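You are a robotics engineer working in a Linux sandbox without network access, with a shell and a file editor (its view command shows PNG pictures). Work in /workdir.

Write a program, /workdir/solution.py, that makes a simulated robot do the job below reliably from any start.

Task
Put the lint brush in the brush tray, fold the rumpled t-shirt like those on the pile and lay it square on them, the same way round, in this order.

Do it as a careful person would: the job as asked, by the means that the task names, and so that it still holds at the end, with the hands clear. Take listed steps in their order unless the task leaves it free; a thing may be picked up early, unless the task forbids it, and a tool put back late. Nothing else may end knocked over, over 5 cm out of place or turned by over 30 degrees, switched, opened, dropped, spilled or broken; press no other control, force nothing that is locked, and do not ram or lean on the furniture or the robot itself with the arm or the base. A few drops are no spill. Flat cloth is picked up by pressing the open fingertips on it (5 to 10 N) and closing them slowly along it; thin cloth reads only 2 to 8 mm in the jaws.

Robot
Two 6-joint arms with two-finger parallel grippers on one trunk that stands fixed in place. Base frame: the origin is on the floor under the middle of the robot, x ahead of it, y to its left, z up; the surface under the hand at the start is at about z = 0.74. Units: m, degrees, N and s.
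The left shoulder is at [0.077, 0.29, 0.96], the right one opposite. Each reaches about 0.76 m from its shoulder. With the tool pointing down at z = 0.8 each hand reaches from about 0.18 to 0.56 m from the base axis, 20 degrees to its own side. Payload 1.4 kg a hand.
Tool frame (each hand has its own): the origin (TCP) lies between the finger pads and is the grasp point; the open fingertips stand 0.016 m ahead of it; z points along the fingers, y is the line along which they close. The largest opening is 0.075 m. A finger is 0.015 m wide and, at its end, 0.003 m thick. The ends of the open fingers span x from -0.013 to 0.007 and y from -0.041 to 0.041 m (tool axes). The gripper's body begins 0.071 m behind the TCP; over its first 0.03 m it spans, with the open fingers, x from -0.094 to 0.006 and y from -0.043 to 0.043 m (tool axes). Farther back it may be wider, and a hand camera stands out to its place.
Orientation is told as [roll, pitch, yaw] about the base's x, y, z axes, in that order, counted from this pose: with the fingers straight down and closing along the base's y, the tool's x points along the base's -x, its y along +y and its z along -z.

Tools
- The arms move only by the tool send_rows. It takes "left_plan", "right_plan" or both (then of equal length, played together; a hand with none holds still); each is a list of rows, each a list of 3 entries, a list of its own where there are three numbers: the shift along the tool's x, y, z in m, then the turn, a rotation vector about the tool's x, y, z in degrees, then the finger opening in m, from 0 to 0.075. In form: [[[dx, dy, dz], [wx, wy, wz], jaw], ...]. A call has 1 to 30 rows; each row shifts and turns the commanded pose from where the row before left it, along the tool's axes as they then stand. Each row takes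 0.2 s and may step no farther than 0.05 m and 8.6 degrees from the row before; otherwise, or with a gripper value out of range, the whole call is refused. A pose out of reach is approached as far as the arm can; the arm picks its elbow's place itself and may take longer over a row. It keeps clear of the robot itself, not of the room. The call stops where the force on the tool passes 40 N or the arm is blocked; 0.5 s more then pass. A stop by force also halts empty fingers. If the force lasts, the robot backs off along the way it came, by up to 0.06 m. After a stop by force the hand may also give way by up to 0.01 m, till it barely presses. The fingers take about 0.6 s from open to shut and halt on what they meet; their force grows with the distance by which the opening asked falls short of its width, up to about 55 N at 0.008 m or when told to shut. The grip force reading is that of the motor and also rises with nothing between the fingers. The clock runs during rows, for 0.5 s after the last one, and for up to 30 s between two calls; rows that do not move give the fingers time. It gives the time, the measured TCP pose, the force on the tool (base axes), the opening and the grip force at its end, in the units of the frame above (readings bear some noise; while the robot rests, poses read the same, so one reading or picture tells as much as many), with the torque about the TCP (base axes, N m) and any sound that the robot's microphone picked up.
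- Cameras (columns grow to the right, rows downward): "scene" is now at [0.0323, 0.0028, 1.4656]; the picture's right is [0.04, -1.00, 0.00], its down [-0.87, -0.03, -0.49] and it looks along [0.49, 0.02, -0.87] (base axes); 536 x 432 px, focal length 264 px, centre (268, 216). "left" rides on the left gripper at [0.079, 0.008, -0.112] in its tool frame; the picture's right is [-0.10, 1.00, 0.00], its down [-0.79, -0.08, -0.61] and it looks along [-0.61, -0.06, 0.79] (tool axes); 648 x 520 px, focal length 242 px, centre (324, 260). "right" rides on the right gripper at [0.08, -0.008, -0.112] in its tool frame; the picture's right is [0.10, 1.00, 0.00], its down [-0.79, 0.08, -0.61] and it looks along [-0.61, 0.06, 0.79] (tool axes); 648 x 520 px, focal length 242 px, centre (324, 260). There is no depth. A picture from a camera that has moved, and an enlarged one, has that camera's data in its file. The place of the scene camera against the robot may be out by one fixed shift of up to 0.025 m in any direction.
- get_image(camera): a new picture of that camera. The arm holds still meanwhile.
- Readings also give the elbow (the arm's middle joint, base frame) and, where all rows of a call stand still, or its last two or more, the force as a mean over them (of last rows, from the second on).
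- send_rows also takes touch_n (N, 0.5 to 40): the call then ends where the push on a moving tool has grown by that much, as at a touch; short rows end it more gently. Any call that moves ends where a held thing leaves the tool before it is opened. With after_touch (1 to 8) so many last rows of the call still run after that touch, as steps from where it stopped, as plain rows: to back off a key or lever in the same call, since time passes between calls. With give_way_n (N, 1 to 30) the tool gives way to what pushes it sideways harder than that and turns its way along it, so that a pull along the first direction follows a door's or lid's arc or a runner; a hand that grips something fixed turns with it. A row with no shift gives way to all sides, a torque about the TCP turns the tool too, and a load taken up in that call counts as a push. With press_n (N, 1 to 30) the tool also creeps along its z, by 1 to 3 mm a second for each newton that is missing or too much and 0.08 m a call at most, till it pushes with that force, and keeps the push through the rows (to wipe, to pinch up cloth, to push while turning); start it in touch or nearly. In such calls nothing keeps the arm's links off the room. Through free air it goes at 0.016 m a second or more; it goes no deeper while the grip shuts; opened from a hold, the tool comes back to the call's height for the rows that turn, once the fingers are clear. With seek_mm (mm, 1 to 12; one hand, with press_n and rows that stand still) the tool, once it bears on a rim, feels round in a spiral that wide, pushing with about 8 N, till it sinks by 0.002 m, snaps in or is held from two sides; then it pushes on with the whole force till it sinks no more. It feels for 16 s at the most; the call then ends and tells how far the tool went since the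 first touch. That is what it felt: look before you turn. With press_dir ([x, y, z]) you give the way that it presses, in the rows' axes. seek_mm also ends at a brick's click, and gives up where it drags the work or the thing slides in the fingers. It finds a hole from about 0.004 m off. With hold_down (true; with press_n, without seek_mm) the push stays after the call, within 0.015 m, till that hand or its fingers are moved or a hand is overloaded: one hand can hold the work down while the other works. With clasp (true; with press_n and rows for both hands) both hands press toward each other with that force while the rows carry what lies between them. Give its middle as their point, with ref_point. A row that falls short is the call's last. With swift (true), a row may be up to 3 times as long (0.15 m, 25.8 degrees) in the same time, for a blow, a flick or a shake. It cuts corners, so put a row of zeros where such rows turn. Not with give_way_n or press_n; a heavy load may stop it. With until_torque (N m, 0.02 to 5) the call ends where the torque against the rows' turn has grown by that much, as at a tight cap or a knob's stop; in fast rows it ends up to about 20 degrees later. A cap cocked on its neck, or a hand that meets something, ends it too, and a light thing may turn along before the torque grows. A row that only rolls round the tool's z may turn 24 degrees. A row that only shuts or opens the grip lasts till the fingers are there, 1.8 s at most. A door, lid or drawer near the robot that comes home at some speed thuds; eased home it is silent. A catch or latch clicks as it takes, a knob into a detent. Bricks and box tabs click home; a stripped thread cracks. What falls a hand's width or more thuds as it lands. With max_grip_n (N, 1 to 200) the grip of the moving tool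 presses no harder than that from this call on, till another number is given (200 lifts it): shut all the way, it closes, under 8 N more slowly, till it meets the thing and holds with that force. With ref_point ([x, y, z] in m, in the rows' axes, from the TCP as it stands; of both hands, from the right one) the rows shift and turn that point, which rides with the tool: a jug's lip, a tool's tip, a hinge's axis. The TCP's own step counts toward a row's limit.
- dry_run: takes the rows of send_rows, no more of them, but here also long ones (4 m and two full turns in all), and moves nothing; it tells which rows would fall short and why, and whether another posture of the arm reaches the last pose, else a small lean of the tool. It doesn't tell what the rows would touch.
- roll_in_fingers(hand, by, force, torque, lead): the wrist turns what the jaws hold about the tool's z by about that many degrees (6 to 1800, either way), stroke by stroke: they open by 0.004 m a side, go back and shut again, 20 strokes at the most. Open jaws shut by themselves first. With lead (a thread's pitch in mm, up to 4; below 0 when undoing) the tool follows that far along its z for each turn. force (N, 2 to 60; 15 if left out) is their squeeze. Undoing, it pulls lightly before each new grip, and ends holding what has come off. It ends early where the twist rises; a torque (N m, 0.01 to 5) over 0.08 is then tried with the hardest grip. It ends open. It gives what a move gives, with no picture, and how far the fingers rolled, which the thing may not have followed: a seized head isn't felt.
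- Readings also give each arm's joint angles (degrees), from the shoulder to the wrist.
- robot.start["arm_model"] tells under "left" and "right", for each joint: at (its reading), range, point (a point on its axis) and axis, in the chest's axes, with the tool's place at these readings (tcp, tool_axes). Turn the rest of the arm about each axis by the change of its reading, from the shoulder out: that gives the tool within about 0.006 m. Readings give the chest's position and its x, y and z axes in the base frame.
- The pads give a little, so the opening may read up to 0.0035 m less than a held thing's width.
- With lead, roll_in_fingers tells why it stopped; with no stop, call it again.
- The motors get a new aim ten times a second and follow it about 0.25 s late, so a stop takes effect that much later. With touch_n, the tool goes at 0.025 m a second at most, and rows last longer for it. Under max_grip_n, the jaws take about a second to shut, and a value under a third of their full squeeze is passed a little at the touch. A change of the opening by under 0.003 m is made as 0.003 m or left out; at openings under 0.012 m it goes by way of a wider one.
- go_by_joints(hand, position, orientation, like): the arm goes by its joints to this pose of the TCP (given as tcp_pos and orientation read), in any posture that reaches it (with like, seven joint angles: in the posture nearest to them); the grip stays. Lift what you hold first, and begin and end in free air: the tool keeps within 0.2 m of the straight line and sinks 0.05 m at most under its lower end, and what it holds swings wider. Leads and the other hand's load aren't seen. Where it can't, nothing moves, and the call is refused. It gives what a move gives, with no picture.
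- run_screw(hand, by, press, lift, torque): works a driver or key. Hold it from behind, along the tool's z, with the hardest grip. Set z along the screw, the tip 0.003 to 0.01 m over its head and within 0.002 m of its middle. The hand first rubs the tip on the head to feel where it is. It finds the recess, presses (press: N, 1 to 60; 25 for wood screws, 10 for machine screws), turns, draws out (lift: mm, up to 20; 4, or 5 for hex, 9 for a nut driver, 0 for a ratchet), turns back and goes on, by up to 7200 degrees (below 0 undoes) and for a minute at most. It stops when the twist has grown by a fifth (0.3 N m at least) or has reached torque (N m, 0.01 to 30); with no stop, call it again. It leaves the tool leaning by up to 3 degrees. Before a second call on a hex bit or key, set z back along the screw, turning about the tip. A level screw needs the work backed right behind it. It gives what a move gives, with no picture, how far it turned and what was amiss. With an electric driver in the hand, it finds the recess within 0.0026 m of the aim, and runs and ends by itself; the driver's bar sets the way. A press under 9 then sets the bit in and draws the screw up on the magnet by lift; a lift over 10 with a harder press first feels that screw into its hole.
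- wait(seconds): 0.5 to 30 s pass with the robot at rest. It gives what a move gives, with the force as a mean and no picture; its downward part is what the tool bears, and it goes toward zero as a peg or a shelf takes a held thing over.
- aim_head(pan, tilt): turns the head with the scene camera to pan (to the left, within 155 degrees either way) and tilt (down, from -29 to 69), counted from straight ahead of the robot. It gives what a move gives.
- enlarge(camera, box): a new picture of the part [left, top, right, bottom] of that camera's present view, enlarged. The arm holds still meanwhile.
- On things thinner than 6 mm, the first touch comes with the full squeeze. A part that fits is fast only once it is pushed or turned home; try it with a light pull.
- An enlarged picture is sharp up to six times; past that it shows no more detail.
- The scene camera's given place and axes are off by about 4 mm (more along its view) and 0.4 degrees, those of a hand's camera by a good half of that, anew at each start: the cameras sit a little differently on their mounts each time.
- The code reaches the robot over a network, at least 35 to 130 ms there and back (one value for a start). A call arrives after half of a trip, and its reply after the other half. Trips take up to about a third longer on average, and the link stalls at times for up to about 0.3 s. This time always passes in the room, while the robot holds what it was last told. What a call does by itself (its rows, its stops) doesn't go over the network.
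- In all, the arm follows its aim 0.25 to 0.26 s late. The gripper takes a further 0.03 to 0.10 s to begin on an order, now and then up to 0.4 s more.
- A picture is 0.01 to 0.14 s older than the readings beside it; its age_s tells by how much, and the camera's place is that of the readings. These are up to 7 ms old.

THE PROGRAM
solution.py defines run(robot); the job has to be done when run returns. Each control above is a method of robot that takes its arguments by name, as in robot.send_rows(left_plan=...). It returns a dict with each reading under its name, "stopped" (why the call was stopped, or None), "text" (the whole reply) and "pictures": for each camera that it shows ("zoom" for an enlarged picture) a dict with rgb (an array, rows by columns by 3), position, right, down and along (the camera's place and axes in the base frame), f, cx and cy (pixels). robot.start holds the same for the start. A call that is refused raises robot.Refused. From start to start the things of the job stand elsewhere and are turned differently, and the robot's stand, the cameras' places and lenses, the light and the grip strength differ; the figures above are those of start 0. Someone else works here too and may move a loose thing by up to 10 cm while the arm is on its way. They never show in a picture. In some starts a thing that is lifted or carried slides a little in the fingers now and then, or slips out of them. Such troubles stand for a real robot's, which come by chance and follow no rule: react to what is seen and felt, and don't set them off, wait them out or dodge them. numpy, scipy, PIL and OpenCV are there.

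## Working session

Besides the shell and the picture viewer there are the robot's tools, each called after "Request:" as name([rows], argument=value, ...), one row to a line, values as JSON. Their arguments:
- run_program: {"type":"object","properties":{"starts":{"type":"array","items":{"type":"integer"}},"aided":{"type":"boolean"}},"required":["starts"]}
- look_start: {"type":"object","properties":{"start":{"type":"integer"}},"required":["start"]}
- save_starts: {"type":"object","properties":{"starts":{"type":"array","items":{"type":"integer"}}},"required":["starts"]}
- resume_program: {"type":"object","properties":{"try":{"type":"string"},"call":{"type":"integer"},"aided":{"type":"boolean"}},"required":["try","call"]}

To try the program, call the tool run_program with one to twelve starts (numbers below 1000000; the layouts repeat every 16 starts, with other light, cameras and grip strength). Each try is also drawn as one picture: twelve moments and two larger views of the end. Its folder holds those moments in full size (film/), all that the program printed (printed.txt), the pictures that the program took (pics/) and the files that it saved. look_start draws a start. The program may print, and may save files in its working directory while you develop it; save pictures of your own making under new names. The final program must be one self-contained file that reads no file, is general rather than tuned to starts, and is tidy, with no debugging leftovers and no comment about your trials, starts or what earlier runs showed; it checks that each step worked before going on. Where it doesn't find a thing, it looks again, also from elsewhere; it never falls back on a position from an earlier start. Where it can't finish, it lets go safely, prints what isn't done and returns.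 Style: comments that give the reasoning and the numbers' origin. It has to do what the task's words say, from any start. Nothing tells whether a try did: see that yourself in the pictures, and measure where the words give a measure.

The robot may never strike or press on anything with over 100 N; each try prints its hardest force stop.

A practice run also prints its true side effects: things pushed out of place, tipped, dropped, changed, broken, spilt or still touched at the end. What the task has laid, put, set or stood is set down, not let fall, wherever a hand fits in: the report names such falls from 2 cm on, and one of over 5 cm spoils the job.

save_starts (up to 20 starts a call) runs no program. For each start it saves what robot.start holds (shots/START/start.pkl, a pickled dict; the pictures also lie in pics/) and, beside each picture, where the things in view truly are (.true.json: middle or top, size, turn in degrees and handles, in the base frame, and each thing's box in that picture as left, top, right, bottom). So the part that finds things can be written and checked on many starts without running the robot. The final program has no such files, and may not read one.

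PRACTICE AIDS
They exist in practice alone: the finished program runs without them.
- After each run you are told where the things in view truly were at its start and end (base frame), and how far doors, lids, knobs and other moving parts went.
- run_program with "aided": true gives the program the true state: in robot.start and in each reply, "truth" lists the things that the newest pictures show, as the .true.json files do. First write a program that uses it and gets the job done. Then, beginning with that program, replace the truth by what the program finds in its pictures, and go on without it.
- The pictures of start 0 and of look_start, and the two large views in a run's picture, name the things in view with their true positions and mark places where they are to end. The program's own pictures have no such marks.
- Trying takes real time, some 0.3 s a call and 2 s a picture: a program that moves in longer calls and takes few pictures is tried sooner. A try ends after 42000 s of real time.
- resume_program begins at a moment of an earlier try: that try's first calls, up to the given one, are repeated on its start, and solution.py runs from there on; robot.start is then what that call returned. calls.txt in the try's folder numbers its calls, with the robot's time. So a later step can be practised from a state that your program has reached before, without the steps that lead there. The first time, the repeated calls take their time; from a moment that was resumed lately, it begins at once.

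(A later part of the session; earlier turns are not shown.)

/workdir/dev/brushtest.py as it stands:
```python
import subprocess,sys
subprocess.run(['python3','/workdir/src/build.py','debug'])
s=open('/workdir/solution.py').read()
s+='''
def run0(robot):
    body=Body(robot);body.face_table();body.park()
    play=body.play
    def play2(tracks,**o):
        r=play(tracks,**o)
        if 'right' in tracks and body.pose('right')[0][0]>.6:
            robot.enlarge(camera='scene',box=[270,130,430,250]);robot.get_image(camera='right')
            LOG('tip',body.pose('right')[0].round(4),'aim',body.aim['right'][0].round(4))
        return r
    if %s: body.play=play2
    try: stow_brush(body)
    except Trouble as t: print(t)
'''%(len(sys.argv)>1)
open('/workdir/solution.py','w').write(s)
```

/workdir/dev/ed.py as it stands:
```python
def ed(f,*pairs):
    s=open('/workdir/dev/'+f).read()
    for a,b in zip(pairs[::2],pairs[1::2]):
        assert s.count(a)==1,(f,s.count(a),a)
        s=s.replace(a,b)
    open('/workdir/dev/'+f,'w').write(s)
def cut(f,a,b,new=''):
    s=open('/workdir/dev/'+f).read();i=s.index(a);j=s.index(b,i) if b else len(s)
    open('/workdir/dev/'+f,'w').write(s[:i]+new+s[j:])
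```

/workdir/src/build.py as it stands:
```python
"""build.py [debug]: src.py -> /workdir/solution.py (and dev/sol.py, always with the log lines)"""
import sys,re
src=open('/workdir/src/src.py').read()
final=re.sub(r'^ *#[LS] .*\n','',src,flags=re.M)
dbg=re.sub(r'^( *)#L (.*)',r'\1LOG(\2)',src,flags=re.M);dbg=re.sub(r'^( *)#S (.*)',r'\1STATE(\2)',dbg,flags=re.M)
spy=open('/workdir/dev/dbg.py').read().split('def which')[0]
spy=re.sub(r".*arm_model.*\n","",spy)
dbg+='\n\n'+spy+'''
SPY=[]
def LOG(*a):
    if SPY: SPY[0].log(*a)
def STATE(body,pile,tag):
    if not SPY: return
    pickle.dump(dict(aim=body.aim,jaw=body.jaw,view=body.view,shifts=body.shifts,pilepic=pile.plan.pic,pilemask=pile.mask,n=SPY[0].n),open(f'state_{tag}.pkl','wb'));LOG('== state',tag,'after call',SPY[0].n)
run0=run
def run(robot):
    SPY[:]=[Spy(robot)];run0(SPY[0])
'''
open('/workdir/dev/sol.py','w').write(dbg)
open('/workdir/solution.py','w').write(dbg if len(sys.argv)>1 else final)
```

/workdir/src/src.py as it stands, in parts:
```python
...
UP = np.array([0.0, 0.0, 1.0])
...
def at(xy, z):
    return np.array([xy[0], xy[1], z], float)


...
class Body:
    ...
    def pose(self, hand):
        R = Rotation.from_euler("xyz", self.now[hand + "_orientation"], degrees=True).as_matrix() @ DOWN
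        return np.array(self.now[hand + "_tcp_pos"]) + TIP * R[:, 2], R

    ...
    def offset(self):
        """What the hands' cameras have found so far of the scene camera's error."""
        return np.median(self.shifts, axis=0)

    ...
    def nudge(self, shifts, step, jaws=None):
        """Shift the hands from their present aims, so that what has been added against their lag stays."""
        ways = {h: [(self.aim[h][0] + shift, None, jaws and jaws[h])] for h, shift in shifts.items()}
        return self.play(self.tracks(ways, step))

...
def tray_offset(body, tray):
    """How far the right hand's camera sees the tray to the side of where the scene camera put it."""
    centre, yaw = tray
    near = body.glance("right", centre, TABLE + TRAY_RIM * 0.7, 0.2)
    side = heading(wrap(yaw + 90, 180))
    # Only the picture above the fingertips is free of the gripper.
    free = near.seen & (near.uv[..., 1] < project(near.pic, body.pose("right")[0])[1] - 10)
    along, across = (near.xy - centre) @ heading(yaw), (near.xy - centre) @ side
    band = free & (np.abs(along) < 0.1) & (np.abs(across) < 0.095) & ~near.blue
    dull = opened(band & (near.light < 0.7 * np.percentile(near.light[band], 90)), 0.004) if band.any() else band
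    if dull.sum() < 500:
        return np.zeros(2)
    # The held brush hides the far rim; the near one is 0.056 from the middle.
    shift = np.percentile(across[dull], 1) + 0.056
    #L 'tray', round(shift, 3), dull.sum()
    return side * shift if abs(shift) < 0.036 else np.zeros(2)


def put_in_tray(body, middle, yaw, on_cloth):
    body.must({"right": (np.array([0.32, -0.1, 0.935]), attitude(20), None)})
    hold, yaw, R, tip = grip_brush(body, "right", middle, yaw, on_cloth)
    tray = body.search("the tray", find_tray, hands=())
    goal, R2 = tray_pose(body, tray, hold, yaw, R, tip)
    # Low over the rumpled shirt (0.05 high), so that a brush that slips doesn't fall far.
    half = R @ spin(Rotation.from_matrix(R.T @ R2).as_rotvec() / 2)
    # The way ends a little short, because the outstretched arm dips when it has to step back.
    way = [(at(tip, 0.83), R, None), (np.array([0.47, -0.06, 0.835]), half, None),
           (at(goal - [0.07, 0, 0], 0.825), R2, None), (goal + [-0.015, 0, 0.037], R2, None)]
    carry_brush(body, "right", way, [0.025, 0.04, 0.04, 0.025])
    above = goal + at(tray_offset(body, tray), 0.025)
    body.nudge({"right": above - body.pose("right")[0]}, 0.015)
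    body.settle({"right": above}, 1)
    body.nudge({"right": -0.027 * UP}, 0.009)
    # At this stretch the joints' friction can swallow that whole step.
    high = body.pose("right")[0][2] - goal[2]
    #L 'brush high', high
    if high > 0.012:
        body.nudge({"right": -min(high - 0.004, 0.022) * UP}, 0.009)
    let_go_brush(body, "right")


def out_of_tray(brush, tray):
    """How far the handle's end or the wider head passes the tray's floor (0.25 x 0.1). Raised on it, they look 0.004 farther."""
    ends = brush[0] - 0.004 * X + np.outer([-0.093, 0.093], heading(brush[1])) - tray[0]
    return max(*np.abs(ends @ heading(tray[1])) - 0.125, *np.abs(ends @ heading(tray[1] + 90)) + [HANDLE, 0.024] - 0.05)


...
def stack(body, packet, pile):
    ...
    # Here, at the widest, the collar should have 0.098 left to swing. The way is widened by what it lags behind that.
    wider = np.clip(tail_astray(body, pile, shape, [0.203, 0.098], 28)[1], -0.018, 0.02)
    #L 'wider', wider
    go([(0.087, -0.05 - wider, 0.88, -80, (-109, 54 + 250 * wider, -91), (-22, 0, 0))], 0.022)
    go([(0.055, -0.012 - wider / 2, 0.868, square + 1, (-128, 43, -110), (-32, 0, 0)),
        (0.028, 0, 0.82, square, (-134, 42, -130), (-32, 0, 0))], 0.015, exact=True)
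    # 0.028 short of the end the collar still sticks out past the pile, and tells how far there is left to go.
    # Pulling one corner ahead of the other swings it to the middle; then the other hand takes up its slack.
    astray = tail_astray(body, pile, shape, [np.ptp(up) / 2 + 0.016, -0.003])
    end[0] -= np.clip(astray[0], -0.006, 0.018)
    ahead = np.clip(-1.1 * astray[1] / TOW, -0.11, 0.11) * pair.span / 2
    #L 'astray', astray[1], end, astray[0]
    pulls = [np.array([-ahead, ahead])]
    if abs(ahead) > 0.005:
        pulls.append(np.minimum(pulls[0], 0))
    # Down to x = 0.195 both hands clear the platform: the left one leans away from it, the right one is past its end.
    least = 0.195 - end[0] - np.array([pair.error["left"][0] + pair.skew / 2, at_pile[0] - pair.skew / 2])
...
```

Request:
run_program(starts=[83,68,69,80,64,72,73,77,82,62,75,63])

```text
start 83: the program ran to its end; ended at 51 s after 36 calls; force stops 0; side effects: none; picture: runs/078_start83/film.png
truly, at the start (base frame, m): lint brush middle [0.41, 0.292, 0.752], turned 5.0 degrees; brush tray top [0.685, -0.365, 0.744], turned -86.0 degrees; cleanroom t-shirt middle [0.451, -0.041, 0.754], its own corners (two of the hem, then the upper outer ends) [[0.212, 0.164, 0.742], [0.201, -0.19, 0.764], [0.577, -0.237, 0.743], [0.594, 0.231, 0.747]], the middle of its top edge [0.597, -0.049, 0.77], 44% lying open; folded cleanroom t-shirt middle [0.367, -0.396, 0.769], turned -89.0 degrees; folded cleanroom t-shirt middle [0.385, -0.403, 0.749], turned -91.0 degrees; brush tray middle [0.685, -0.365, 0.752], turned -86.0 degrees
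truly, at the end (base frame, m): lint brush middle [0.696, -0.354, 0.756], turned -92.0 degrees; brush tray top [0.685, -0.365, 0.744], turned -86.0 degrees; cleanroom t-shirt middle [0.451, -0.041, 0.754], its own corners (two of the hem, then the upper outer ends) [[0.212, 0.164, 0.742], [0.201, -0.19, 0.764], [0.577, -0.237, 0.743], [0.594, 0.231, 0.747]], the middle of its top edge [0.597, -0.049, 0.77], 44% lying open; folded cleanroom t-shirt middle [0.367, -0.396, 0.769], turned -89.0 degrees; folded cleanroom t-shirt middle [0.385, -0.403, 0.749], turned -91.0 degrees

start 68: the program ran to its end; ended at 75 s after 50 calls; force stops 0; side effects: none; picture: runs/078_start68/film.png
truly, at the start (base frame, m): lint brush middle [0.328, 0.245, 0.752], turned -20.0 degrees; brush tray top [0.735, -0.345, 0.744], turned -103.0 degrees; cleanroom t-shirt middle [0.451, -0.041, 0.754], its own corners (two of the hem, then the upper outer ends) [[0.212, 0.164, 0.742], [0.201, -0.19, 0.764], [0.577, -0.237, 0.743], [0.594, 0.231, 0.747]], the middle of its top edge [0.597, -0.049, 0.77], 44% lying open; folded cleanroom t-shirt middle [0.367, -0.396, 0.769], turned -89.0 degrees; folded cleanroom t-shirt middle [0.385, -0.403, 0.749], turned -91.0 degrees
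truly, at the end (base frame, m): lint brush middle [0.747, -0.333, 0.756], turned -102.0 degrees; brush tray top [0.729, -0.345, 0.744], turned -100.0 degrees; cleanroom t-shirt middle [0.451, -0.041, 0.754], its own corners (two of the hem, then the upper outer ends) [[0.212, 0.164, 0.742], [0.201, -0.19, 0.764], [0.577, -0.237, 0.743], [0.594, 0.231, 0.747]], the middle of its top edge [0.597, -0.049, 0.77], 44% lying open; folded cleanroom t-shirt middle [0.367, -0.396, 0.769], turned -89.0 degrees; folded cleanroom t-shirt middle [0.385, -0.403, 0.749], turned -91.0 degrees
Trying again: the fingers don't hold the brush's handle.

start 69: the program ran to its end; ended at 53 s after 36 calls; force stops 0; side effects: none; picture: runs/078_start69/film.png
truly, at the start (base frame, m): lint brush middle [0.399, 0.276, 0.752], turned 18.0 degrees; cleanroom t-shirt middle [0.451, -0.041, 0.754], its own corners (two of the hem, then the upper outer ends) [[0.212, 0.164, 0.742], [0.201, -0.19, 0.764], [0.577, -0.237, 0.743], [0.594, 0.231, 0.747]], the middle of its top edge [0.597, -0.049, 0.77], 44% lying open; folded cleanroom t-shirt middle [0.367, -0.396, 0.769], turned -89.0 degrees; folded cleanroom t-shirt middle [0.385, -0.403, 0.749], turned -91.0 degrees
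truly, at the end (base frame, m): lint brush middle [0.741, -0.312, 0.756], turned -75.0 degrees; brush tray top [0.753, -0.31, 0.744], turned -78.0 degrees; cleanroom t-shirt middle [0.451, -0.041, 0.754], its own corners (two of the hem, then the upper outer ends) [[0.212, 0.164, 0.742], [0.201, -0.19, 0.764], [0.577, -0.237, 0.743], [0.594, 0.231, 0.747]], the middle of its top edge [0.597, -0.049, 0.77], 44% lying open; folded cleanroom t-shirt middle [0.367, -0.396, 0.769], turned -89.0 degrees; folded cleanroom t-shirt middle [0.385, -0.403, 0.749], turned -91.0 degrees

start 80: the program ran to its end; ended at 70 s after 48 calls; force stops 0; side effects: none; picture: runs/078_start80/film.png
truly, at the start (base frame, m): lint brush middle [0.439, 0.333, 0.752], turned -24.0 degrees; brush tray top [0.726, -0.392, 0.744], turned -59.0 degrees; cleanroom t-shirt middle [0.451, -0.041, 0.754], its own corners (two of the hem, then the upper outer ends) [[0.212, 0.164, 0.742], [0.201, -0.19, 0.764], [0.577, -0.237, 0.743], [0.594, 0.231, 0.747]], the middle of its top edge [0.597, -0.049, 0.77], 44% lying open; folded cleanroom t-shirt middle [0.367, -0.396, 0.769], turned -89.0 degrees; folded cleanroom t-shirt middle [0.385, -0.403, 0.749], turned -91.0 degrees
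truly, at the end (base frame, m): lint brush middle [0.722, -0.417, 0.756], turned -62.0 degrees; brush tray top [0.724, -0.392, 0.744], turned -59.0 degrees; cleanroom t-shirt middle [0.451, -0.041, 0.754], its own corners (two of the hem, then the upper outer ends) [[0.212, 0.164, 0.742], [0.201, -0.19, 0.764], [0.577, -0.237, 0.743], [0.594, 0.231, 0.747]], the middle of its top edge [0.597, -0.049, 0.77], 44% lying open; folded cleanroom t-shirt middle [0.367, -0.396, 0.769], turned -89.0 degrees; folded cleanroom t-shirt middle [0.385, -0.403, 0.749], turned -91.0 degrees
Trying again: the fingers don't hold the brush's handle.

start 64: the program ran to its end; ended at 52 s after 36 calls; force stops 0; side effects: none; picture: runs/078_start64/film.png
truly, at the start (base frame, m): lint brush middle [0.439, 0.333, 0.752], turned -24.0 degrees; brush tray top [0.726, -0.392, 0.744], turned -59.0 degrees; cleanroom t-shirt middle [0.451, -0.041, 0.754], its own corners (two of the hem, then the upper outer ends) [[0.212, 0.164, 0.742], [0.201, -0.19, 0.764], [0.577, -0.237, 0.743], [0.594, 0.231, 0.747]], the middle of its top edge [0.597, -0.049, 0.77], 44% lying open; folded cleanroom t-shirt middle [0.367, -0.396, 0.769], turned -89.0 degrees; folded cleanroom t-shirt middle [0.385, -0.403, 0.749], turned -91.0 degrees
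truly, at the end (base frame, m): lint brush middle [0.719, -0.404, 0.756], turned -65.0 degrees; brush tray top [0.724, -0.392, 0.744], turned -59.0 degrees; cleanroom t-shirt middle [0.451, -0.041, 0.754], its own corners (two of the hem, then the upper outer ends) [[0.212, 0.164, 0.742], [0.201, -0.19, 0.764], [0.577, -0.237, 0.743], [0.594, 0.231, 0.747]], the middle of its top edge [0.597, -0.049, 0.77], 44% lying open; folded cleanroom t-shirt middle [0.367, -0.396, 0.769], turned -89.0 degrees; folded cleanroom t-shirt middle [0.385, -0.403, 0.749], turned -91.0 degrees

start 72: the program ran to its end; ended at 50 s after 36 calls; force stops 0; side effects: lint brush was let fall 2 cm into its place; picture: runs/078_start72/film.png
truly, at the start (base frame, m): lint brush middle [0.351, 0.264, 0.752], turned -6.0 degrees; cleanroom t-shirt middle [0.451, -0.041, 0.754], its own corners (two of the hem, then the upper outer ends) [[0.212, 0.164, 0.742], [0.201, -0.19, 0.764], [0.577, -0.237, 0.743], [0.594, 0.231, 0.747]], the middle of its top edge [0.597, -0.049, 0.77], 44% lying open; folded cleanroom t-shirt middle [0.367, -0.396, 0.769], turned -89.0 degrees; folded cleanroom t-shirt middle [0.385, -0.403, 0.749], turned -91.0 degrees
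truly, at the end (base frame, m): lint brush middle [0.748, -0.281, 0.756], turned -92.0 degrees; brush tray top [0.753, -0.282, 0.744], turned -85.0 degrees; cleanroom t-shirt middle [0.451, -0.041, 0.754], its own corners (two of the hem, then the upper outer ends) [[0.212, 0.164, 0.742], [0.201, -0.19, 0.764], [0.577, -0.237, 0.743], [0.594, 0.231, 0.747]], the middle of its top edge [0.597, -0.049, 0.77], 44% lying open; folded cleanroom t-shirt middle [0.367, -0.396, 0.769], turned -89.0 degrees; folded cleanroom t-shirt middle [0.385, -0.403, 0.749], turned -91.0 degrees

start 73: the program ran to its end; ended at 54 s after 36 calls; force stops 0; side effects: none; picture: runs/078_start73/film.png
truly, at the start (base frame, m): lint brush middle [0.404, 0.315, 0.752], turned -45.0 degrees; brush tray top [0.696, -0.401, 0.744], turned -85.0 degrees; cleanroom t-shirt middle [0.451, -0.041, 0.754], its own corners (two of the hem, then the upper outer ends) [[0.212, 0.164, 0.742], [0.201, -0.19, 0.764], [0.577, -0.237, 0.743], [0.594, 0.231, 0.747]], the middle of its top edge [0.597, -0.049, 0.77], 44% lying open; folded cleanroom t-shirt middle [0.367, -0.396, 0.769], turned -89.0 degrees; folded cleanroom t-shirt middle [0.385, -0.403, 0.749], turned -91.0 degrees
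truly, at the end (base frame, m): lint brush middle [0.69, -0.407, 0.756], turned -87.0 degrees; brush tray top [0.695, -0.401, 0.744], turned -85.0 degrees; cleanroom t-shirt middle [0.451, -0.041, 0.754], its own corners (two of the hem, then the upper outer ends) [[0.212, 0.164, 0.742], [0.201, -0.19, 0.764], [0.577, -0.237, 0.743], [0.594, 0.231, 0.747]], the middle of its top edge [0.597, -0.049, 0.77], 44% lying open; folded cleanroom t-shirt middle [0.367, -0.396, 0.769], turned -89.0 degrees; folded cleanroom t-shirt middle [0.385, -0.403, 0.749], turned -91.0 degrees

start 77: the program ran to its end; ended at 52 s after 35 calls; force stops 0; side effects: none; picture: runs/078_start77/film.png
truly, at the start (base frame, m): lint brush middle [0.43, 0.331, 0.752], turned 23.0 degrees; cleanroom t-shirt middle [0.451, -0.041, 0.754], its own corners (two of the hem, then the upper outer ends) [[0.212, 0.164, 0.742], [0.201, -0.19, 0.764], [0.577, -0.237, 0.743], [0.594, 0.231, 0.747]], the middle of its top edge [0.597, -0.049, 0.77], 44% lying open; folded cleanroom t-shirt middle [0.367, -0.396, 0.769], turned -89.0 degrees; folded cleanroom t-shirt middle [0.385, -0.403, 0.749], turned -91.0 degrees
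truly, at the end (base frame, m): lint brush middle [0.689, -0.375, 0.756], turned -72.0 degrees; brush tray top [0.696, -0.381, 0.744], turned -69.0 degrees; cleanroom t-shirt middle [0.451, -0.041, 0.754], its own corners (two of the hem, then the upper outer ends) [[0.212, 0.164, 0.742], [0.201, -0.19, 0.764], [0.577, -0.237, 0.743], [0.594, 0.231, 0.747]], the middle of its top edge [0.597, -0.049, 0.77], 44% lying open; folded cleanroom t-shirt middle [0.367, -0.396, 0.769], turned -89.0 degrees; folded cleanroom t-shirt middle [0.385, -0.403, 0.749], turned -91.0 degrees

start 82: the program ran to its end; ended at 51 s after 36 calls; force stops 0; side effects: none; picture: runs/078_start82/film.png
truly, at the start (base frame, m): lint brush middle [0.332, 0.304, 0.752], turned -35.0 degrees; brush tray top [0.738, -0.373, 0.744], turned -80.0 degrees; cleanroom t-shirt middle [0.451, -0.041, 0.754], its own corners (two of the hem, then the upper outer ends) [[0.212, 0.164, 0.742], [0.201, -0.19, 0.764], [0.577, -0.237, 0.743], [0.594, 0.231, 0.747]], the middle of its top edge [0.597, -0.049, 0.77], 44% lying open; folded cleanroom t-shirt middle [0.367, -0.396, 0.769], turned -89.0 degrees; folded cleanroom t-shirt middle [0.385, -0.403, 0.749], turned -91.0 degrees
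truly, at the end (base frame, m): lint brush middle [0.743, -0.358, 0.756], turned -81.0 degrees; brush tray top [0.738, -0.373, 0.744], turned -80.0 degrees; cleanroom t-shirt middle [0.451, -0.041, 0.754], its own corners (two of the hem, then the upper outer ends) [[0.212, 0.164, 0.742], [0.201, -0.19, 0.764], [0.577, -0.237, 0.743], [0.594, 0.231, 0.747]], the middle of its top edge [0.597, -0.049, 0.77], 44% lying open; folded cleanroom t-shirt middle [0.367, -0.396, 0.769], turned -89.0 degrees; folded cleanroom t-shirt middle [0.385, -0.403, 0.749], turned -91.0 degrees

start 62: the program ran to its end; ended at 50 s after 35 calls; force stops 0; side effects: none; picture: runs/078_start62/film.png
truly, at the start (base frame, m): lint brush middle [0.354, 0.29, 0.752], turned 6.0 degrees; brush tray top [0.737, -0.311, 0.744], turned -97.0 degrees; cleanroom t-shirt middle [0.451, -0.041, 0.754], its own corners (two of the hem, then the upper outer ends) [[0.212, 0.164, 0.742], [0.201, -0.19, 0.764], [0.577, -0.237, 0.743], [0.594, 0.231, 0.747]], the middle of its top edge [0.597, -0.049, 0.77], 44% lying open; folded cleanroom t-shirt middle [0.367, -0.396, 0.769], turned -89.0 degrees; folded cleanroom t-shirt middle [0.385, -0.403, 0.749], turned -91.0 degrees
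truly, at the end (base frame, m): lint brush middle [0.726, -0.295, 0.756], turned -99.0 degrees; brush tray top [0.737, -0.311, 0.744], turned -97.0 degrees; cleanroom t-shirt middle [0.451, -0.041, 0.754], its own corners (two of the hem, then the upper outer ends) [[0.212, 0.164, 0.742], [0.201, -0.19, 0.764], [0.577, -0.237, 0.743], [0.594, 0.231, 0.747]], the middle of its top edge [0.597, -0.049, 0.77], 44% lying open; folded cleanroom t-shirt middle [0.367, -0.396, 0.769], turned -89.0 degrees; folded cleanroom t-shirt middle [0.385, -0.403, 0.749], turned -91.0 degrees

start 75: the program ran to its end; ended at 51 s after 35 calls; force stops 0; side effects: none; picture: runs/078_start75/film.png
truly, at the start (base frame, m): lint brush middle [0.47, 0.322, 0.752], turned 12.0 degrees; cleanroom t-shirt middle [0.451, -0.041, 0.754], its own corners (two of the hem, then the upper outer ends) [[0.212, 0.164, 0.742], [0.201, -0.19, 0.764], [0.577, -0.237, 0.743], [0.594, 0.231, 0.747]], the middle of its top edge [0.597, -0.049, 0.77], 44% lying open; folded cleanroom t-shirt middle [0.367, -0.396, 0.769], turned -89.0 degrees; folded cleanroom t-shirt middle [0.385, -0.403, 0.749], turned -91.0 degrees
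truly, at the end (base frame, m): lint brush middle [0.706, -0.347, 0.756], turned -107.0 degrees; brush tray top [0.721, -0.36, 0.744], turned -104.0 degrees; cleanroom t-shirt middle [0.451, -0.041, 0.754], its own corners (two of the hem, then the upper outer ends) [[0.212, 0.164, 0.742], [0.201, -0.19, 0.764], [0.577, -0.237, 0.743], [0.594, 0.231, 0.747]], the middle of its top edge [0.597, -0.049, 0.77], 44% lying open; folded cleanroom t-shirt middle [0.367, -0.396, 0.769], turned -89.0 degrees; folded cleanroom t-shirt middle [0.385, -0.403, 0.749], turned -91.0 degrees

start 63: the program ran to its end; ended at 54 s after 35 calls; force stops 0; side effects: none; picture: runs/078_start63/film.png
truly, at the start (base frame, m): lint brush middle [0.346, 0.245, 0.752], turned -34.0 degrees; cleanroom t-shirt middle [0.451, -0.041, 0.754], its own corners (two of the hem, then the upper outer ends) [[0.212, 0.164, 0.742], [0.201, -0.19, 0.764], [0.577, -0.237, 0.743], [0.594, 0.231, 0.747]], the middle of its top edge [0.597, -0.049, 0.77], 44% lying open; folded cleanroom t-shirt middle [0.367, -0.396, 0.769], turned -89.0 degrees; folded cleanroom t-shirt middle [0.385, -0.403, 0.749], turned -91.0 degrees
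truly, at the end (base frame, m): lint brush middle [0.703, -0.346, 0.756], turned -93.0 degrees; brush tray top [0.72, -0.345, 0.744], turned -89.0 degrees; cleanroom t-shirt middle [0.451, -0.041, 0.754], its own corners (two of the hem, then the upper outer ends) [[0.212, 0.164, 0.742], [0.201, -0.19, 0.764], [0.577, -0.237, 0.743], [0.594, 0.231, 0.747]], the middle of its top edge [0.597, -0.049, 0.77], 44% lying open; folded cleanroom t-shirt middle [0.367, -0.396, 0.769], turned -89.0 degrees; folded cleanroom t-shirt middle [0.385, -0.403, 0.749], turned -91.0 degrees
```

```bash
cd /workdir/runs; for d in 078_start*; do echo == $d; grep -h -B2 -A12 "^tray" $d/log.txt | grep -v "^#" | cut -c1-100 | sed 's/ g .*//' | head -7; done
```

```text
== 078_start62
      r [0.728, -0.2543, 0.8295] [41.5, 0.6, -95.7] F [-14.8, 0.1, 0.9] w 0.0221
tray -0.026 2889
      r [0.7203, -0.2543, 0.8013] [41.4, 0.6, -95.7] F [7.3, 0.0, -0.5] w 0.0221
      r [0.7226, -0.254, 0.7803] [42.1, 0.7, -95.7] F [-3.4, 0.3, 1.4] w 0.0221
brush high 0.005606795942819209
      r [0.7235, -0.2542, 0.7805] [42.5, 0.8, -95.7] F [0.1, 1.0, 1.3] w 0.042
      r [0.674, -0.2533, 0.9163] [42.6, 0.8, -95.9] F [8.6, -0.5, -0.4] w 0.042
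== 078_start63
      r [0.6824, -0.2977, 0.8258] [31.8, -0.2, -88.4] F [-15.8, 0.4, -0.5] w 0.0223
tray -0.0 2558
      r [0.7002, -0.2983, 0.7983] [31.9, -0.2, -88.4] F [-18.8, 2.3, 0.4] w 0.0223
      r [0.702, -0.2986, 0.7766] [32.0, -0.1, -88.5] F [-13.1, 1.0, 2.4] w 0.0223
brush high 0.004178194988135653
      r [0.702, -0.2993, 0.7776] [32.0, -0.1, -88.5] F [0.6, -0.4, -1.1] w 0.0423
      r [0.6628, -0.299, 0.9193] [32.5, -0.6, -89.0] F [10.8, -0.8, 0.0] w 0.0423
== 078_start64
      r [0.6919, -0.3585, 0.8286] [49.0, -7.0, -61.0] F [-14.6, 3.1, 1.3] w 0.0223
tray -0.035 3473
      r [0.6815, -0.3698, 0.8061] [48.7, -7.0, -61.7] F [0.6, 0.2, 2.2] w 0.0223
      r [0.6793, -0.3714, 0.8017] [48.6, -7.1, -61.7] F [1.3, -0.4, 2.1] w 0.0223
      r [0.6781, -0.3709, 0.7714] [48.4, -6.8, -61.6] F [-1.2, 0.6, 1.2] w 0.0223
brush high -0.004975679846106806
      r [0.6827, -0.37, 0.7778] [50.2, -7.4, -61.4] F [-1.3, 0.0, 1.2] w 0.0423
== 078_start68
      r [0.7291, -0.2943, 0.8328] [41.7, 1.3, -101.8] F [-16.3, 0.6, 0.6] w 0.0217
tray -0.004 3097
      r [0.7421, -0.294, 0.7988] [41.6, 1.3, -101.8] F [-13.5, 0.3, 1.9] w 0.0217
      r [0.7491, -0.2938, 0.789] [43.4, 1.6, -101.8] F [-6.8, -1.2, 4.3] w 0.0217
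brush high 0.014557929681901172
      r [0.7541, -0.2933, 0.7891] [44.8, 1.9, -101.7] F [-3.7, 0.1, 3.6] w 0.0217
      r [0.7548, -0.2936, 0.7918] [45.0, 2.0, -101.6] F [0.3, -0.5, -0.5] w 0.0418
== 078_start69
      r [0.7218, -0.2597, 0.8251] [45.5, -1.9, -78.7] F [-13.4, 0.3, 1.2] w 0.0216
tray -0.025 2835
      r [0.7173, -0.2702, 0.8063] [45.5, -1.8, -79.6] F [3.8, 0.0, 0.8] w 0.0216
      r [0.7156, -0.27, 0.7996] [45.3, -1.8, -79.6] F [-8.1, 0.6, 1.9] w 0.0216
      r [0.7162, -0.2699, 0.7761] [45.6, -1.8, -79.6] F [-3.9, 0.2, 1.9] w 0.0216
brush high 0.000546505710329992
      r [0.7215, -0.2698, 0.7829] [46.9, -1.9, -79.3] F [-1.1, 0.5, 2.2] w 0.0425
== 078_start72
      r [0.74, -0.225, 0.8243] [49.7, -0.8, -84.3] F [-8.9, 0.0, 2.0] w 0.0224
tray -0.036 2952
      r [0.7219, -0.2305, 0.789] [48.2, -0.7, -84.7] F [7.5, 0.4, -1.5] w 0.0224
      r [0.7206, -0.2312, 0.788] [47.7, -0.5, -84.6] F [5.0, 0.6, -2.1] w 0.0224
      r [0.7252, -0.2316, 0.783] [49.0, -0.6, -84.7] F [-9.6, -0.2, 2.3] w 0.0224
brush high 0.006626247306532607
      r [0.7241, -0.2313, 0.7825] [48.7, -0.6, -84.6] F [2.9, 0.6, 0.3] w 0.0416
== 078_start73
      r [0.6768, -0.3534, 0.8235] [31.6, -0.7, -84.9] F [-14.6, 2.5, 0.6] w 0.0227
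tray -0.018 2438
      r [0.6797, -0.3504, 0.8035] [32.0, -0.7, -84.7] F [-9.8, 1.2, 1.9] w 0.0227
      r [0.6758, -0.3493, 0.7941] [31.5, -0.6, -84.7] F [2.1, -0.9, -0.2] w 0.0227
      r [0.676, -0.3498, 0.7714] [31.8, -0.7, -84.7] F [1.7, -0.1, 0.8] w 0.0227
brush high -0.001048338116857006
      r [0.6759, -0.3507, 0.7713] [31.7, -1.0, -84.9] F [-1.2, -0.1, 1.1] w 0.0417
== 078_start75
      r [0.712, -0.2992, 0.8247] [37.7, 1.2, -102.8] F [-14.0, 1.0, 0.3] w 0.0226
tray -0.031 2640
      r [0.702, -0.2965, 0.8] [37.3, 1.2, -103.1] F [7.0, -1.2, 0.2] w 0.0226
      r [0.7054, -0.2967, 0.7794] [38.1, 1.3, -103.1] F [-6.8, -0.7, 3.2] w 0.0226
brush high 0.00556411105112764
      r [0.7051, -0.2972, 0.7794] [38.1, 1.4, -103.0] F [0.1, 0.3, 0.2] w 0.0415
      r [0.6593, -0.287, 0.9167] [38.4, 1.3, -103.1] F [-2.7, -1.8, -0.8] w 0.0415
== 078_start77
      r [0.6618, -0.3482, 0.8189] [33.9, -2.8, -69.5] F [-13.6, 1.7, -0.7] w 0.0218
tray -0.002 2636
      r [0.675, -0.3457, 0.7988] [33.8, -2.6, -69.3] F [-14.5, 4.0, -0.1] w 0.0218
      r [0.6789, -0.3465, 0.7831] [34.4, -2.9, -69.3] F [-13.9, 2.9, 3.9] w 0.0218
brush high 0.010271799901488632
      r [0.6781, -0.3461, 0.7784] [34.2, -2.7, -69.3] F [-8.3, 1.5, 2.3] w 0.0418
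      r [0.6346, -0.3556, 0.921] [36.3, -3.5, -70.0] F [8.2, -2.2, 1.3] w 0.0418
== 078_start80
      r [0.6961, -0.3684, 0.8312] [52.7, -8.3, -61.1] F [-2.7, 1.2, 0.9] w 0.0225
tray -0.035 3446
      r [0.6871, -0.3827, 0.8048] [52.5, -8.3, -61.7] F [-1.5, 0.6, 2.0] w 0.0225
      r [0.6823, -0.3827, 0.7975] [52.1, -7.9, -61.6] F [2.9, 0.2, 0.9] w 0.0225
      r [0.682, -0.3827, 0.7736] [52.2, -8.0, -61.6] F [-3.5, 2.1, 1.7] w 0.0225
brush high -0.0033937485028192604
      r [0.686, -0.3811, 0.7804] [54.3, -8.5, -61.0] F [-7.0, 3.2, 3.2] w 0.0424
== 078_start82
      r [0.7151, -0.3173, 0.8296] [44.0, -2.2, -80.4] F [-17.0, 3.2, 0.8] w 0.0224
tray -0.015 3070
      r [0.7144, -0.3183, 0.7946] [42.6, -1.8, -80.4] F [-15.4, 2.4, 2.2] w 0.0224
      r [0.72, -0.3194, 0.8017] [43.7, -2.2, -80.5] F [-11.2, 1.9, 0.4] w 0.0224
      r [0.7202, -0.3199, 0.7799] [43.7, -2.1, -80.5] F [-2.8, 0.9, 1.6] w 0.0224
brush high 0.004746455931261884
      r [0.7202, -0.3196, 0.7798] [43.7, -2.1, -80.4] F [-4.8, 0.6, 1.3] w 0.0425
== 078_start83
      r [0.6724, -0.3167, 0.8281] [30.4, -0.3, -85.8] F [5.2, -1.1, 0.0] w 0.0216
tray -0.006 2521
      r [0.6769, -0.318, 0.7937] [29.4, -0.1, -86.0] F [-11.2, 1.3, 1.3] w 0.0216
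      r [0.6847, -0.3186, 0.7973] [30.3, -0.3, -86.1] F [-10.6, -0.2, -0.1] w 0.0216
      r [0.6897, -0.3183, 0.7825] [31.0, -0.5, -86.1] F [-13.4, 1.2, 3.0] w 0.0216
brush high 0.01073807353062417
      r [0.6892, -0.3185, 0.7774] [30.7, -0.3, -86.1] F [-5.0, 0.5, 1.9] w 0.0416
```

```bash
cd /workdir/runs; grep -v "^#[0-9]* get_im" 078_start68/log.txt | sed -n 6,30p | cut -c1-150; echo; grep -v "^#[0-9]* get_im" 078_start80/log.txt | sed -n 6,58p | cut -c1-150
```

```text
brush (array([0.32947519, 0.24479981]), -20.556045532226562) (array([ 0.7432627 , -0.34169482]), 77.47119140625)
#5 send_rows {'right_plan': 10} t=6.8 real=5
      r [0.3215, -0.1033, 0.9503] [-0.3, -0.7, 19.3] F [-7.5, -6.1, -3.5] w 0.0749 g 0.1
#6 send_rows {'right_plan': 12} t=9.9 real=7
      r [0.286, 0.2561, 0.8181] [22.5, 0.0, -20.5] F [-7.9, -15.8, -0.3] w 0.0749 g 0.1
pad right [0.329 0.245] -21 (array([0.3683725 , 0.24884341]), -22.98870849609375, 0.09412250518798829)
#8 send_rows {'right_plan': 1} t=10.8 real=8
      r [0.276, 0.26, 0.7841] [24.3, 0.2, -22.7] F [6.2, 12.4, -2.6] w 0.0581 g 0.1
#9 send_rows {'right_plan': 1} t=11.6 real=9
      r [0.2777, 0.266, 0.8] [25.1, 0.2, -22.6] F [-0.1, -2.2, -1.9] w 0.0581 g 0.0
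#10 send_rows {'right_plan': 3} t=12.8 real=10
      r [0.2877, 0.2881, 0.8009] [28.5, 0.1, -22.7] F [-5.6, -10.3, 2.3] w 0.0581 g 0.1
#11 send_rows {'right_plan': 1} t=13.7 real=11
      r [0.287, 0.288, 0.8009] [30.3, 0.1, -22.8] F [0.2, -2.9, 7.7] w 0.0578 g 0.0
#12 send_rows {'right_plan': 10, 'press_n': 2, 'press_dir': [1.11774418525065e-16, -0.43837114678907735, 0.898794046299167], 'max_grip_n': 35} t=16.7 
      r [0.286, 0.2864, 0.7888] [29.8, 0.4, -23.0] F [-5.7, -13.7, 6.3] w 0.0 g 0.0
#13 send_rows {'right_plan': 2} t=17.9 real=14
      r [0.2793, 0.2719, 0.7877] [25.3, 0.5, -23.0] F [-0.3, -1.7, -1.5] w 0.0 g 0.0
#14 send_rows {'right_plan': 1} t=18.7 real=15
      r [0.2783, 0.2695, 0.8157] [25.0, 0.6, -23.0] F [0.1, 0.6, -3.7] w 0.0 g 0.1
#15 send_rows {'left_plan': 1, 'right_plan': 1} t=19.9 real=16
      l [0.1965, 0.332, 1.0213] [0.3, -15.1, 0.1] F [0.2, 0.2, 0.1] w 0.0448 g 0.1
      r [0.2781, 0.2698, 0.8157] [25.0, 0.3, -23.1] F [1.3, 2.2, -2.1] w 0.0445 g 0.1
#16 send_rows {'left_plan': 6} t=21.8 real=17
      l [0.1985, 0.3291, 1.0218] [0.4, -15.4, 0.1] F [1.6, -0.9, 2.1] w 0.0749 g 0.1

brush (array([0.44488907, 0.32776026]), -24.443954467773438) (array([ 0.74735999, -0.40286591]), -58.717350006103516)
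#5 send_rows {'left_plan': 9} t=6.2 real=5
      l [0.405, 0.3482, 0.8208] [-0.1, -0.9, -24.0] F [1.7, 1.4, 3.0] w 0.075 g 0.1
pad left [0.445 0.328] -24 (array([0.47748911, 0.31696027]), -26.565040588378906, 0.09123159790039062)
#7 send_rows {'left_plan': 1} t=7.5 real=6
      l [0.3977, 0.3536, 0.8032] [0.0, -0.7, -26.6] F [1.4, -0.7, 2.0] w 0.058 g 0.1
#8 send_rows {'left_plan': 1} t=8.3 real=6
      l [0.3971, 0.3585, 0.8004] [0.1, -0.7, -26.6] F [-0.1, 0.1, 2.6] w 0.058 g 0.1
#9 send_rows {'left_plan': 3} t=9.5 real=7
      l [0.3972, 0.3586, 0.7669] [0.1, -0.7, -26.6] F [0.8, -1.1, 1.9] w 0.058 g 0.0
#10 send_rows {'left_plan': 10, 'press_n': 2, 'press_dir': [7.928546219648386e-17, 2.6394613986638147e-17, 1.0], 'max_grip_n': 35} t=13.4 real=10
      l [0.396, 0.3575, 0.7541] [-0.5, -0.6, -26.7] F [-1.3, -0.7, 5.6] w 0.0 g 41.7
#11 send_rows {'left_plan': 2} t=14.4 real=10
      l [0.3912, 0.3582, 0.7789] [-1.1, 0.6, -26.7] F [0.2, -1.8, -2.1] w 0.0 g 42.2
#12 send_rows {'left_plan': 1, 'right_plan': 1} t=15.6 real=11
      l [0.3912, 0.3587, 0.7796] [-0.8, 0.8, -26.8] F [-0.6, 0.1, -2.1] w 0.0447 g 0.0
      r [0.1794, -0.4808, 1.0036] [-0.5, -10.2, -50.2] F [1.5, -1.7, 1.6] w 0.045 g 0.1
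#13 send_rows {'left_plan': 4} t=17.0 real=12
      l [0.3931, 0.3581, 0.9222] [-0.8, 0.9, -26.8] F [-2.2, -0.6, -3.6] w 0.0447 g 0.0
#14 send_rows {'left_plan': 7} t=18.9 real=13
      l [0.2007, 0.3334, 1.0273] [0.6, -15.7, -0.1] F [2.1, -2.1, 1.8] w 0.075 g 0.1
#15 send_rows {'right_plan': 6} t=20.7 real=15
      r [0.1804, -0.4805, 1.0046] [-0.3, -10.4, -50.1] F [3.3, -2.5, 4.0] w 0.075 g 0.0
#16 enlarge {'camera': 'scene', 'box': [88, 131, 487, 325]} t=None real=15
brush (array([0.51778822, 0.37337454]), -26.565048217773438) (array([ 0.74735999, -0.40286591]), -58.717350006103516)
#17 send_rows {'left_plan': 11} t=23.6 real=17
      l [0.4801, 0.3952, 0.8294] [0.6, -0.7, -26.4] F [5.6, 0.6, 1.1] w 0.075 g 0.1
pad left [0.518 0.373] -27 (array([0.54767499, 0.36213376]), -25.20111846923828, 0.09026897430419922)
#19 send_rows {'left_plan': 1} t=24.9 real=18
      l [0.4669, 0.4006, 0.8054] [0.1, 0.0, -25.3] F [2.0, -0.3, 0.4] w 0.0578 g 0.0
#20 send_rows {'left_plan': 1} t=25.7 real=19
      l [0.4651, 0.4002, 0.8001] [0.1, 0.0, -25.3] F [4.0, 0.8, 0.0] w 0.0578 g 0.0
#21 send_rows {'left_plan': 3} t=26.9 real=20
      l [0.4679, 0.4011, 0.7704] [0.5, -0.6, -25.3] F [6.1, 0.1, 1.0] w 0.0578 g 0.1
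#22 send_rows {'left_plan': 1} t=27.6 real=20
      l [0.4662, 0.4008, 0.7662] [0.6, -0.6, -25.3] F [0.5, -0.3, 2.0] w 0.0578 g 0.1
#23 send_rows {'left_plan': 10, 'press_n': 2, 'press_dir': [3.9416324409335014e-17, -2.7467678608613303e-17, 1.0], 'max_grip_n': 35} t=31.6 real=24
      l [0.4647, 0.3987, 0.7548] [-0.1, -0.8, -25.3] F [-0.2, -1.1, 5.9] w 0.0216 g 32.1
#24 send_rows {'left_plan': 2} t=32.7 real=25
      l [0.4547, 0.3969, 0.767] [-1.5, 1.2, -25.4] F [-4.7, -1.1, -1.8] w 0.0215 g 31.5
#25 send_rows {'left_plan': 11} t=35.5 real=28
      l [0.293, 0.2093, 0.7724] [-0.5, 0.1, -5.0] F [0.3, 2.2, 2.2] w 0.0215 g 31.5
#26 send_rows {'left_plan': 1} t=36.5 real=31
      l [0.2921, 0.2095, 0.772] [-0.6, 0.1, -5.0] F [0.7, 0.1, 1.5] w 0.0415 g 0.1
#27 send_rows {'left_plan': 7} t=38.5 real=32
      l [0.2888, 0.2107, 0.9175] [-0.3, 1.0, -4.9] F [-0.4, 0.8, -2.8] w 0.0415 g 0.1
#28 send_rows {'left_plan': 7} t=40.4 real=34
      l [0.1998, 0.3303, 1.0324] [0.4, -15.3, 0.0] F [2.5, -0.2, 2.2] w 0.0747 g 0.0
#29 enlarge {'camera': 'scene', 'box': [88, 131, 487, 325]} t=None real=34
brush (array([0.35182189, 0.20295962]), -3.9451828002929688) (array([ 0.74671027, -0.4032691 ]), -58.65041732788086)
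#30 send_rows {'right_plan': 10} t=43.1 real=36
      r [0.3204, -0.1031, 0.9538] [-0.3, -0.3, 19.4] F [-5.8, -5.9, -3.3] w 0.075 g 0.1
#31 send_rows {'right_plan': 10} t=45.7 real=37
```

```bash
cd /workdir/dev; cat > /tmp/e.py <<'EOF'
from ed import *
ed('../src/src.py',
'''(np.abs(across) < 0.095) & ~near.blue''','''(np.abs(across) < 0.1) & ~near.blue''',
'''    # The held brush hides the far rim; the near one is 0.056 from the middle.
    shift = np.percentile(across[dull], 1) + 0.056
''','''    # The held brush hides the far rim; the near one, with its shadow, ends 0.061 from the middle.
    shift = np.percentile(across[dull], 1) + 0.061
''',
'''    return side * shift if abs(shift) < 0.036 else np.zeros(2)''',
'''    return side * np.clip(shift, -0.03, 0.015)''',
'''    above = goal + at(tray_offset(body, tray), 0.025)
''','''    offset = tray_offset(body, tray)
    above = goal + at(offset, 0.025)
''',
'''    # At this stretch the joints' friction can swallow that whole step.
    high = body.pose("right")[0][2] - goal[2]
    #L 'brush high', high
    if high > 0.012:
        body.nudge({"right": -min(high - 0.004, 0.022) * UP}, 0.009)
''','''    # At this stretch the joints' friction can swallow that whole step. Besides, a tray that looks too near tells of
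    # a wrist that is pitched farther out than it reads, which raises the fingers by about half as much.
    high = body.pose("right")[0][2] - goal[2] - offset[0] / 2
    #L 'brush high', high
    if high > 0.006:
        body.nudge({"right": -min(high - 0.002, 0.025) * UP}, 0.009)
''',
'''    """How far the handle's end or the wider head passes the tray's floor (0.25 x 0.1). Raised on it, they look 0.004 farther."""''',
'''    """How far the handle's end or the wider head passes the tray's floor (0.25 x 0.1). On it, they look 0.004 too far."""''')
EOF
PYTHONPATH=. python3 /tmp/e.py; python3 brushtest.py
```

```text
(no output)
```

Request:
run_program(starts=[83,68,72,80,75,63])

```text
start 83: the program ran to its end; ended at 52 s after 36 calls; force stops 0; side effects: none; picture: runs/079_start83/film.png
truly, at the start (base frame, m): lint brush middle [0.41, 0.292, 0.752], turned 5.0 degrees; brush tray top [0.685, -0.365, 0.744], turned -86.0 degrees; cleanroom t-shirt middle [0.451, -0.041, 0.754], its own corners (two of the hem, then the upper outer ends) [[0.212, 0.164, 0.742], [0.201, -0.19, 0.764], [0.577, -0.237, 0.743], [0.594, 0.231, 0.747]], the middle of its top edge [0.597, -0.049, 0.77], 44% lying open; folded cleanroom t-shirt middle [0.367, -0.396, 0.769], turned -89.0 degrees; folded cleanroom t-shirt middle [0.385, -0.403, 0.749], turned -91.0 degrees; brush tray middle [0.685, -0.365, 0.752], turned -86.0 degrees
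truly, at the end (base frame, m): lint brush middle [0.689, -0.348, 0.756], turned -81.0 degrees; brush tray top [0.673, -0.362, 0.744], turned -82.0 degrees; cleanroom t-shirt middle [0.451, -0.041, 0.754], its own corners (two of the hem, then the upper outer ends) [[0.212, 0.164, 0.742], [0.201, -0.19, 0.764], [0.577, -0.237, 0.743], [0.594, 0.231, 0.747]], the middle of its top edge [0.597, -0.049, 0.77], 44% lying open; folded cleanroom t-shirt middle [0.367, -0.396, 0.769], turned -89.0 degrees; folded cleanroom t-shirt middle [0.385, -0.403, 0.749], turned -91.0 degrees

start 68: the program ran to its end; ended at 38 s after 27 calls; force stops 0; side effects: none; picture: runs/079_start68/film.png
truly, at the start (base frame, m): lint brush middle [0.328, 0.245, 0.752], turned -20.0 degrees; brush tray top [0.735, -0.345, 0.744], turned -103.0 degrees; cleanroom t-shirt middle [0.451, -0.041, 0.754], its own corners (two of the hem, then the upper outer ends) [[0.212, 0.164, 0.742], [0.201, -0.19, 0.764], [0.577, -0.237, 0.743], [0.594, 0.231, 0.747]], the middle of its top edge [0.597, -0.049, 0.77], 44% lying open; folded cleanroom t-shirt middle [0.367, -0.396, 0.769], turned -89.0 degrees; folded cleanroom t-shirt middle [0.385, -0.403, 0.749], turned -91.0 degrees
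truly, at the end (base frame, m): lint brush middle [0.75, -0.338, 0.756], turned -99.0 degrees; brush tray top [0.724, -0.344, 0.744], turned -98.0 degrees; cleanroom t-shirt middle [0.451, -0.041, 0.754], its own corners (two of the hem, then the upper outer ends) [[0.212, 0.164, 0.742], [0.201, -0.19, 0.764], [0.577, -0.237, 0.743], [0.594, 0.231, 0.747]], the middle of its top edge [0.597, -0.049, 0.77], 44% lying open; folded cleanroom t-shirt middle [0.367, -0.396, 0.769], turned -89.0 degrees; folded cleanroom t-shirt middle [0.385, -0.403, 0.749], turned -91.0 degrees

start 72: the program ran to its end; ended at 53 s after 37 calls; force stops 0; side effects: none; picture: runs/079_start72/film.png
truly, at the start (base frame, m): lint brush middle [0.351, 0.264, 0.752], turned -6.0 degrees; cleanroom t-shirt middle [0.451, -0.041, 0.754], its own corners (two of the hem, then the upper outer ends) [[0.212, 0.164, 0.742], [0.201, -0.19, 0.764], [0.577, -0.237, 0.743], [0.594, 0.231, 0.747]], the middle of its top edge [0.597, -0.049, 0.77], 44% lying open; folded cleanroom t-shirt middle [0.367, -0.396, 0.769], turned -89.0 degrees; folded cleanroom t-shirt middle [0.385, -0.403, 0.749], turned -91.0 degrees
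truly, at the end (base frame, m): lint brush middle [0.749, -0.279, 0.756], turned -86.0 degrees; brush tray top [0.753, -0.282, 0.744], turned -85.0 degrees; cleanroom t-shirt middle [0.451, -0.041, 0.754], its own corners (two of the hem, then the upper outer ends) [[0.212, 0.164, 0.742], [0.201, -0.19, 0.764], [0.577, -0.237, 0.743], [0.594, 0.231, 0.747]], the middle of its top edge [0.597, -0.049, 0.77], 44% lying open; folded cleanroom t-shirt middle [0.367, -0.396, 0.769], turned -89.0 degrees; folded cleanroom t-shirt middle [0.385, -0.403, 0.749], turned -91.0 degrees

start 80: the program ran to its end; ended at 52 s after 37 calls; force stops 0; side effects: none; picture: runs/079_start80/film.png
truly, at the start (base frame, m): lint brush middle [0.439, 0.333, 0.752], turned -24.0 degrees; brush tray top [0.726, -0.392, 0.744], turned -59.0 degrees; cleanroom t-shirt middle [0.451, -0.041, 0.754], its own corners (two of the hem, then the upper outer ends) [[0.212, 0.164, 0.742], [0.201, -0.19, 0.764], [0.577, -0.237, 0.743], [0.594, 0.231, 0.747]], the middle of its top edge [0.597, -0.049, 0.77], 44% lying open; folded cleanroom t-shirt middle [0.367, -0.396, 0.769], turned -89.0 degrees; folded cleanroom t-shirt middle [0.385, -0.403, 0.749], turned -91.0 degrees
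truly, at the end (base frame, m): lint brush middle [0.729, -0.416, 0.756], turned -65.0 degrees; brush tray top [0.725, -0.392, 0.744], turned -59.0 degrees; cleanroom t-shirt middle [0.451, -0.041, 0.754], its own corners (two of the hem, then the upper outer ends) [[0.212, 0.164, 0.742], [0.201, -0.19, 0.764], [0.577, -0.237, 0.743], [0.594, 0.231, 0.747]], the middle of its top edge [0.597, -0.049, 0.77], 44% lying open; folded cleanroom t-shirt middle [0.367, -0.396, 0.769], turned -89.0 degrees; folded cleanroom t-shirt middle [0.385, -0.403, 0.749], turned -91.0 degrees

start 75: the program ran to its end; ended at 54 s after 37 calls; force stops 0; side effects: none; picture: runs/079_start75/film.png
truly, at the start (base frame, m): lint brush middle [0.47, 0.322, 0.752], turned 12.0 degrees; cleanroom t-shirt middle [0.451, -0.041, 0.754], its own corners (two of the hem, then the upper outer ends) [[0.212, 0.164, 0.742], [0.201, -0.19, 0.764], [0.577, -0.237, 0.743], [0.594, 0.231, 0.747]], the middle of its top edge [0.597, -0.049, 0.77], 44% lying open; folded cleanroom t-shirt middle [0.367, -0.396, 0.769], turned -89.0 degrees; folded cleanroom t-shirt middle [0.385, -0.403, 0.749], turned -91.0 degrees
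truly, at the end (base frame, m): lint brush middle [0.705, -0.343, 0.756], turned -106.0 degrees; brush tray top [0.721, -0.359, 0.744], turned -103.0 degrees; cleanroom t-shirt middle [0.451, -0.041, 0.754], its own corners (two of the hem, then the upper outer ends) [[0.212, 0.164, 0.742], [0.201, -0.19, 0.764], [0.577, -0.237, 0.743], [0.594, 0.231, 0.747]], the middle of its top edge [0.597, -0.049, 0.77], 44% lying open; folded cleanroom t-shirt middle [0.367, -0.396, 0.769], turned -89.0 degrees; folded cleanroom t-shirt middle [0.385, -0.403, 0.749], turned -91.0 degrees

start 63: the program ran to its end; ended at 53 s after 35 calls; force stops 0; side effects: none; picture: runs/079_start63/film.png
truly, at the start (base frame, m): lint brush middle [0.346, 0.245, 0.752], turned -34.0 degrees; cleanroom t-shirt middle [0.451, -0.041, 0.754], its own corners (two of the hem, then the upper outer ends) [[0.212, 0.164, 0.742], [0.201, -0.19, 0.764], [0.577, -0.237, 0.743], [0.594, 0.231, 0.747]], the middle of its top edge [0.597, -0.049, 0.77], 44% lying open; folded cleanroom t-shirt middle [0.367, -0.396, 0.769], turned -89.0 degrees; folded cleanroom t-shirt middle [0.385, -0.403, 0.749], turned -91.0 degrees
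truly, at the end (base frame, m): lint brush middle [0.713, -0.348, 0.756], turned -89.0 degrees; brush tray top [0.72, -0.345, 0.744], turned -89.0 degrees; cleanroom t-shirt middle [0.451, -0.041, 0.754], its own corners (two of the hem, then the upper outer ends) [[0.212, 0.164, 0.742], [0.201, -0.19, 0.764], [0.577, -0.237, 0.743], [0.594, 0.231, 0.747]], the middle of its top edge [0.597, -0.049, 0.77], 44% lying open; folded cleanroom t-shirt middle [0.367, -0.396, 0.769], turned -89.0 degrees; folded cleanroom t-shirt middle [0.385, -0.403, 0.749], turned -91.0 degrees
```

```bash
cd /workdir/dev; cat > /tmp/e.py <<'EOF'
from ed import *
ed('../src/src.py',
'''    if high > 0.006:
        body.nudge({"right": -min(high - 0.002, 0.025) * UP}, 0.009)
''','''    if high > 0.009:
        body.nudge({"right": -min(high - 0.005, 0.025) * UP}, 0.009)
''',
'''[np.ptp(up) / 2 + 0.016, -0.003]''','''[np.ptp(up) / 2 + 0.018, -0.003]''')
EOF
PYTHONPATH=. python3 /tmp/e.py; python3 ../src/build.py; cd ..; cp solution.py src/final_080.py; awk 'length>128' solution.py; python3 -m pyflakes solution.py 2>&1 | head; python3 -c "import solution"; wc -l solution.py
```

```text
python3.13: No module named pyflakes
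1471 solution.py
```

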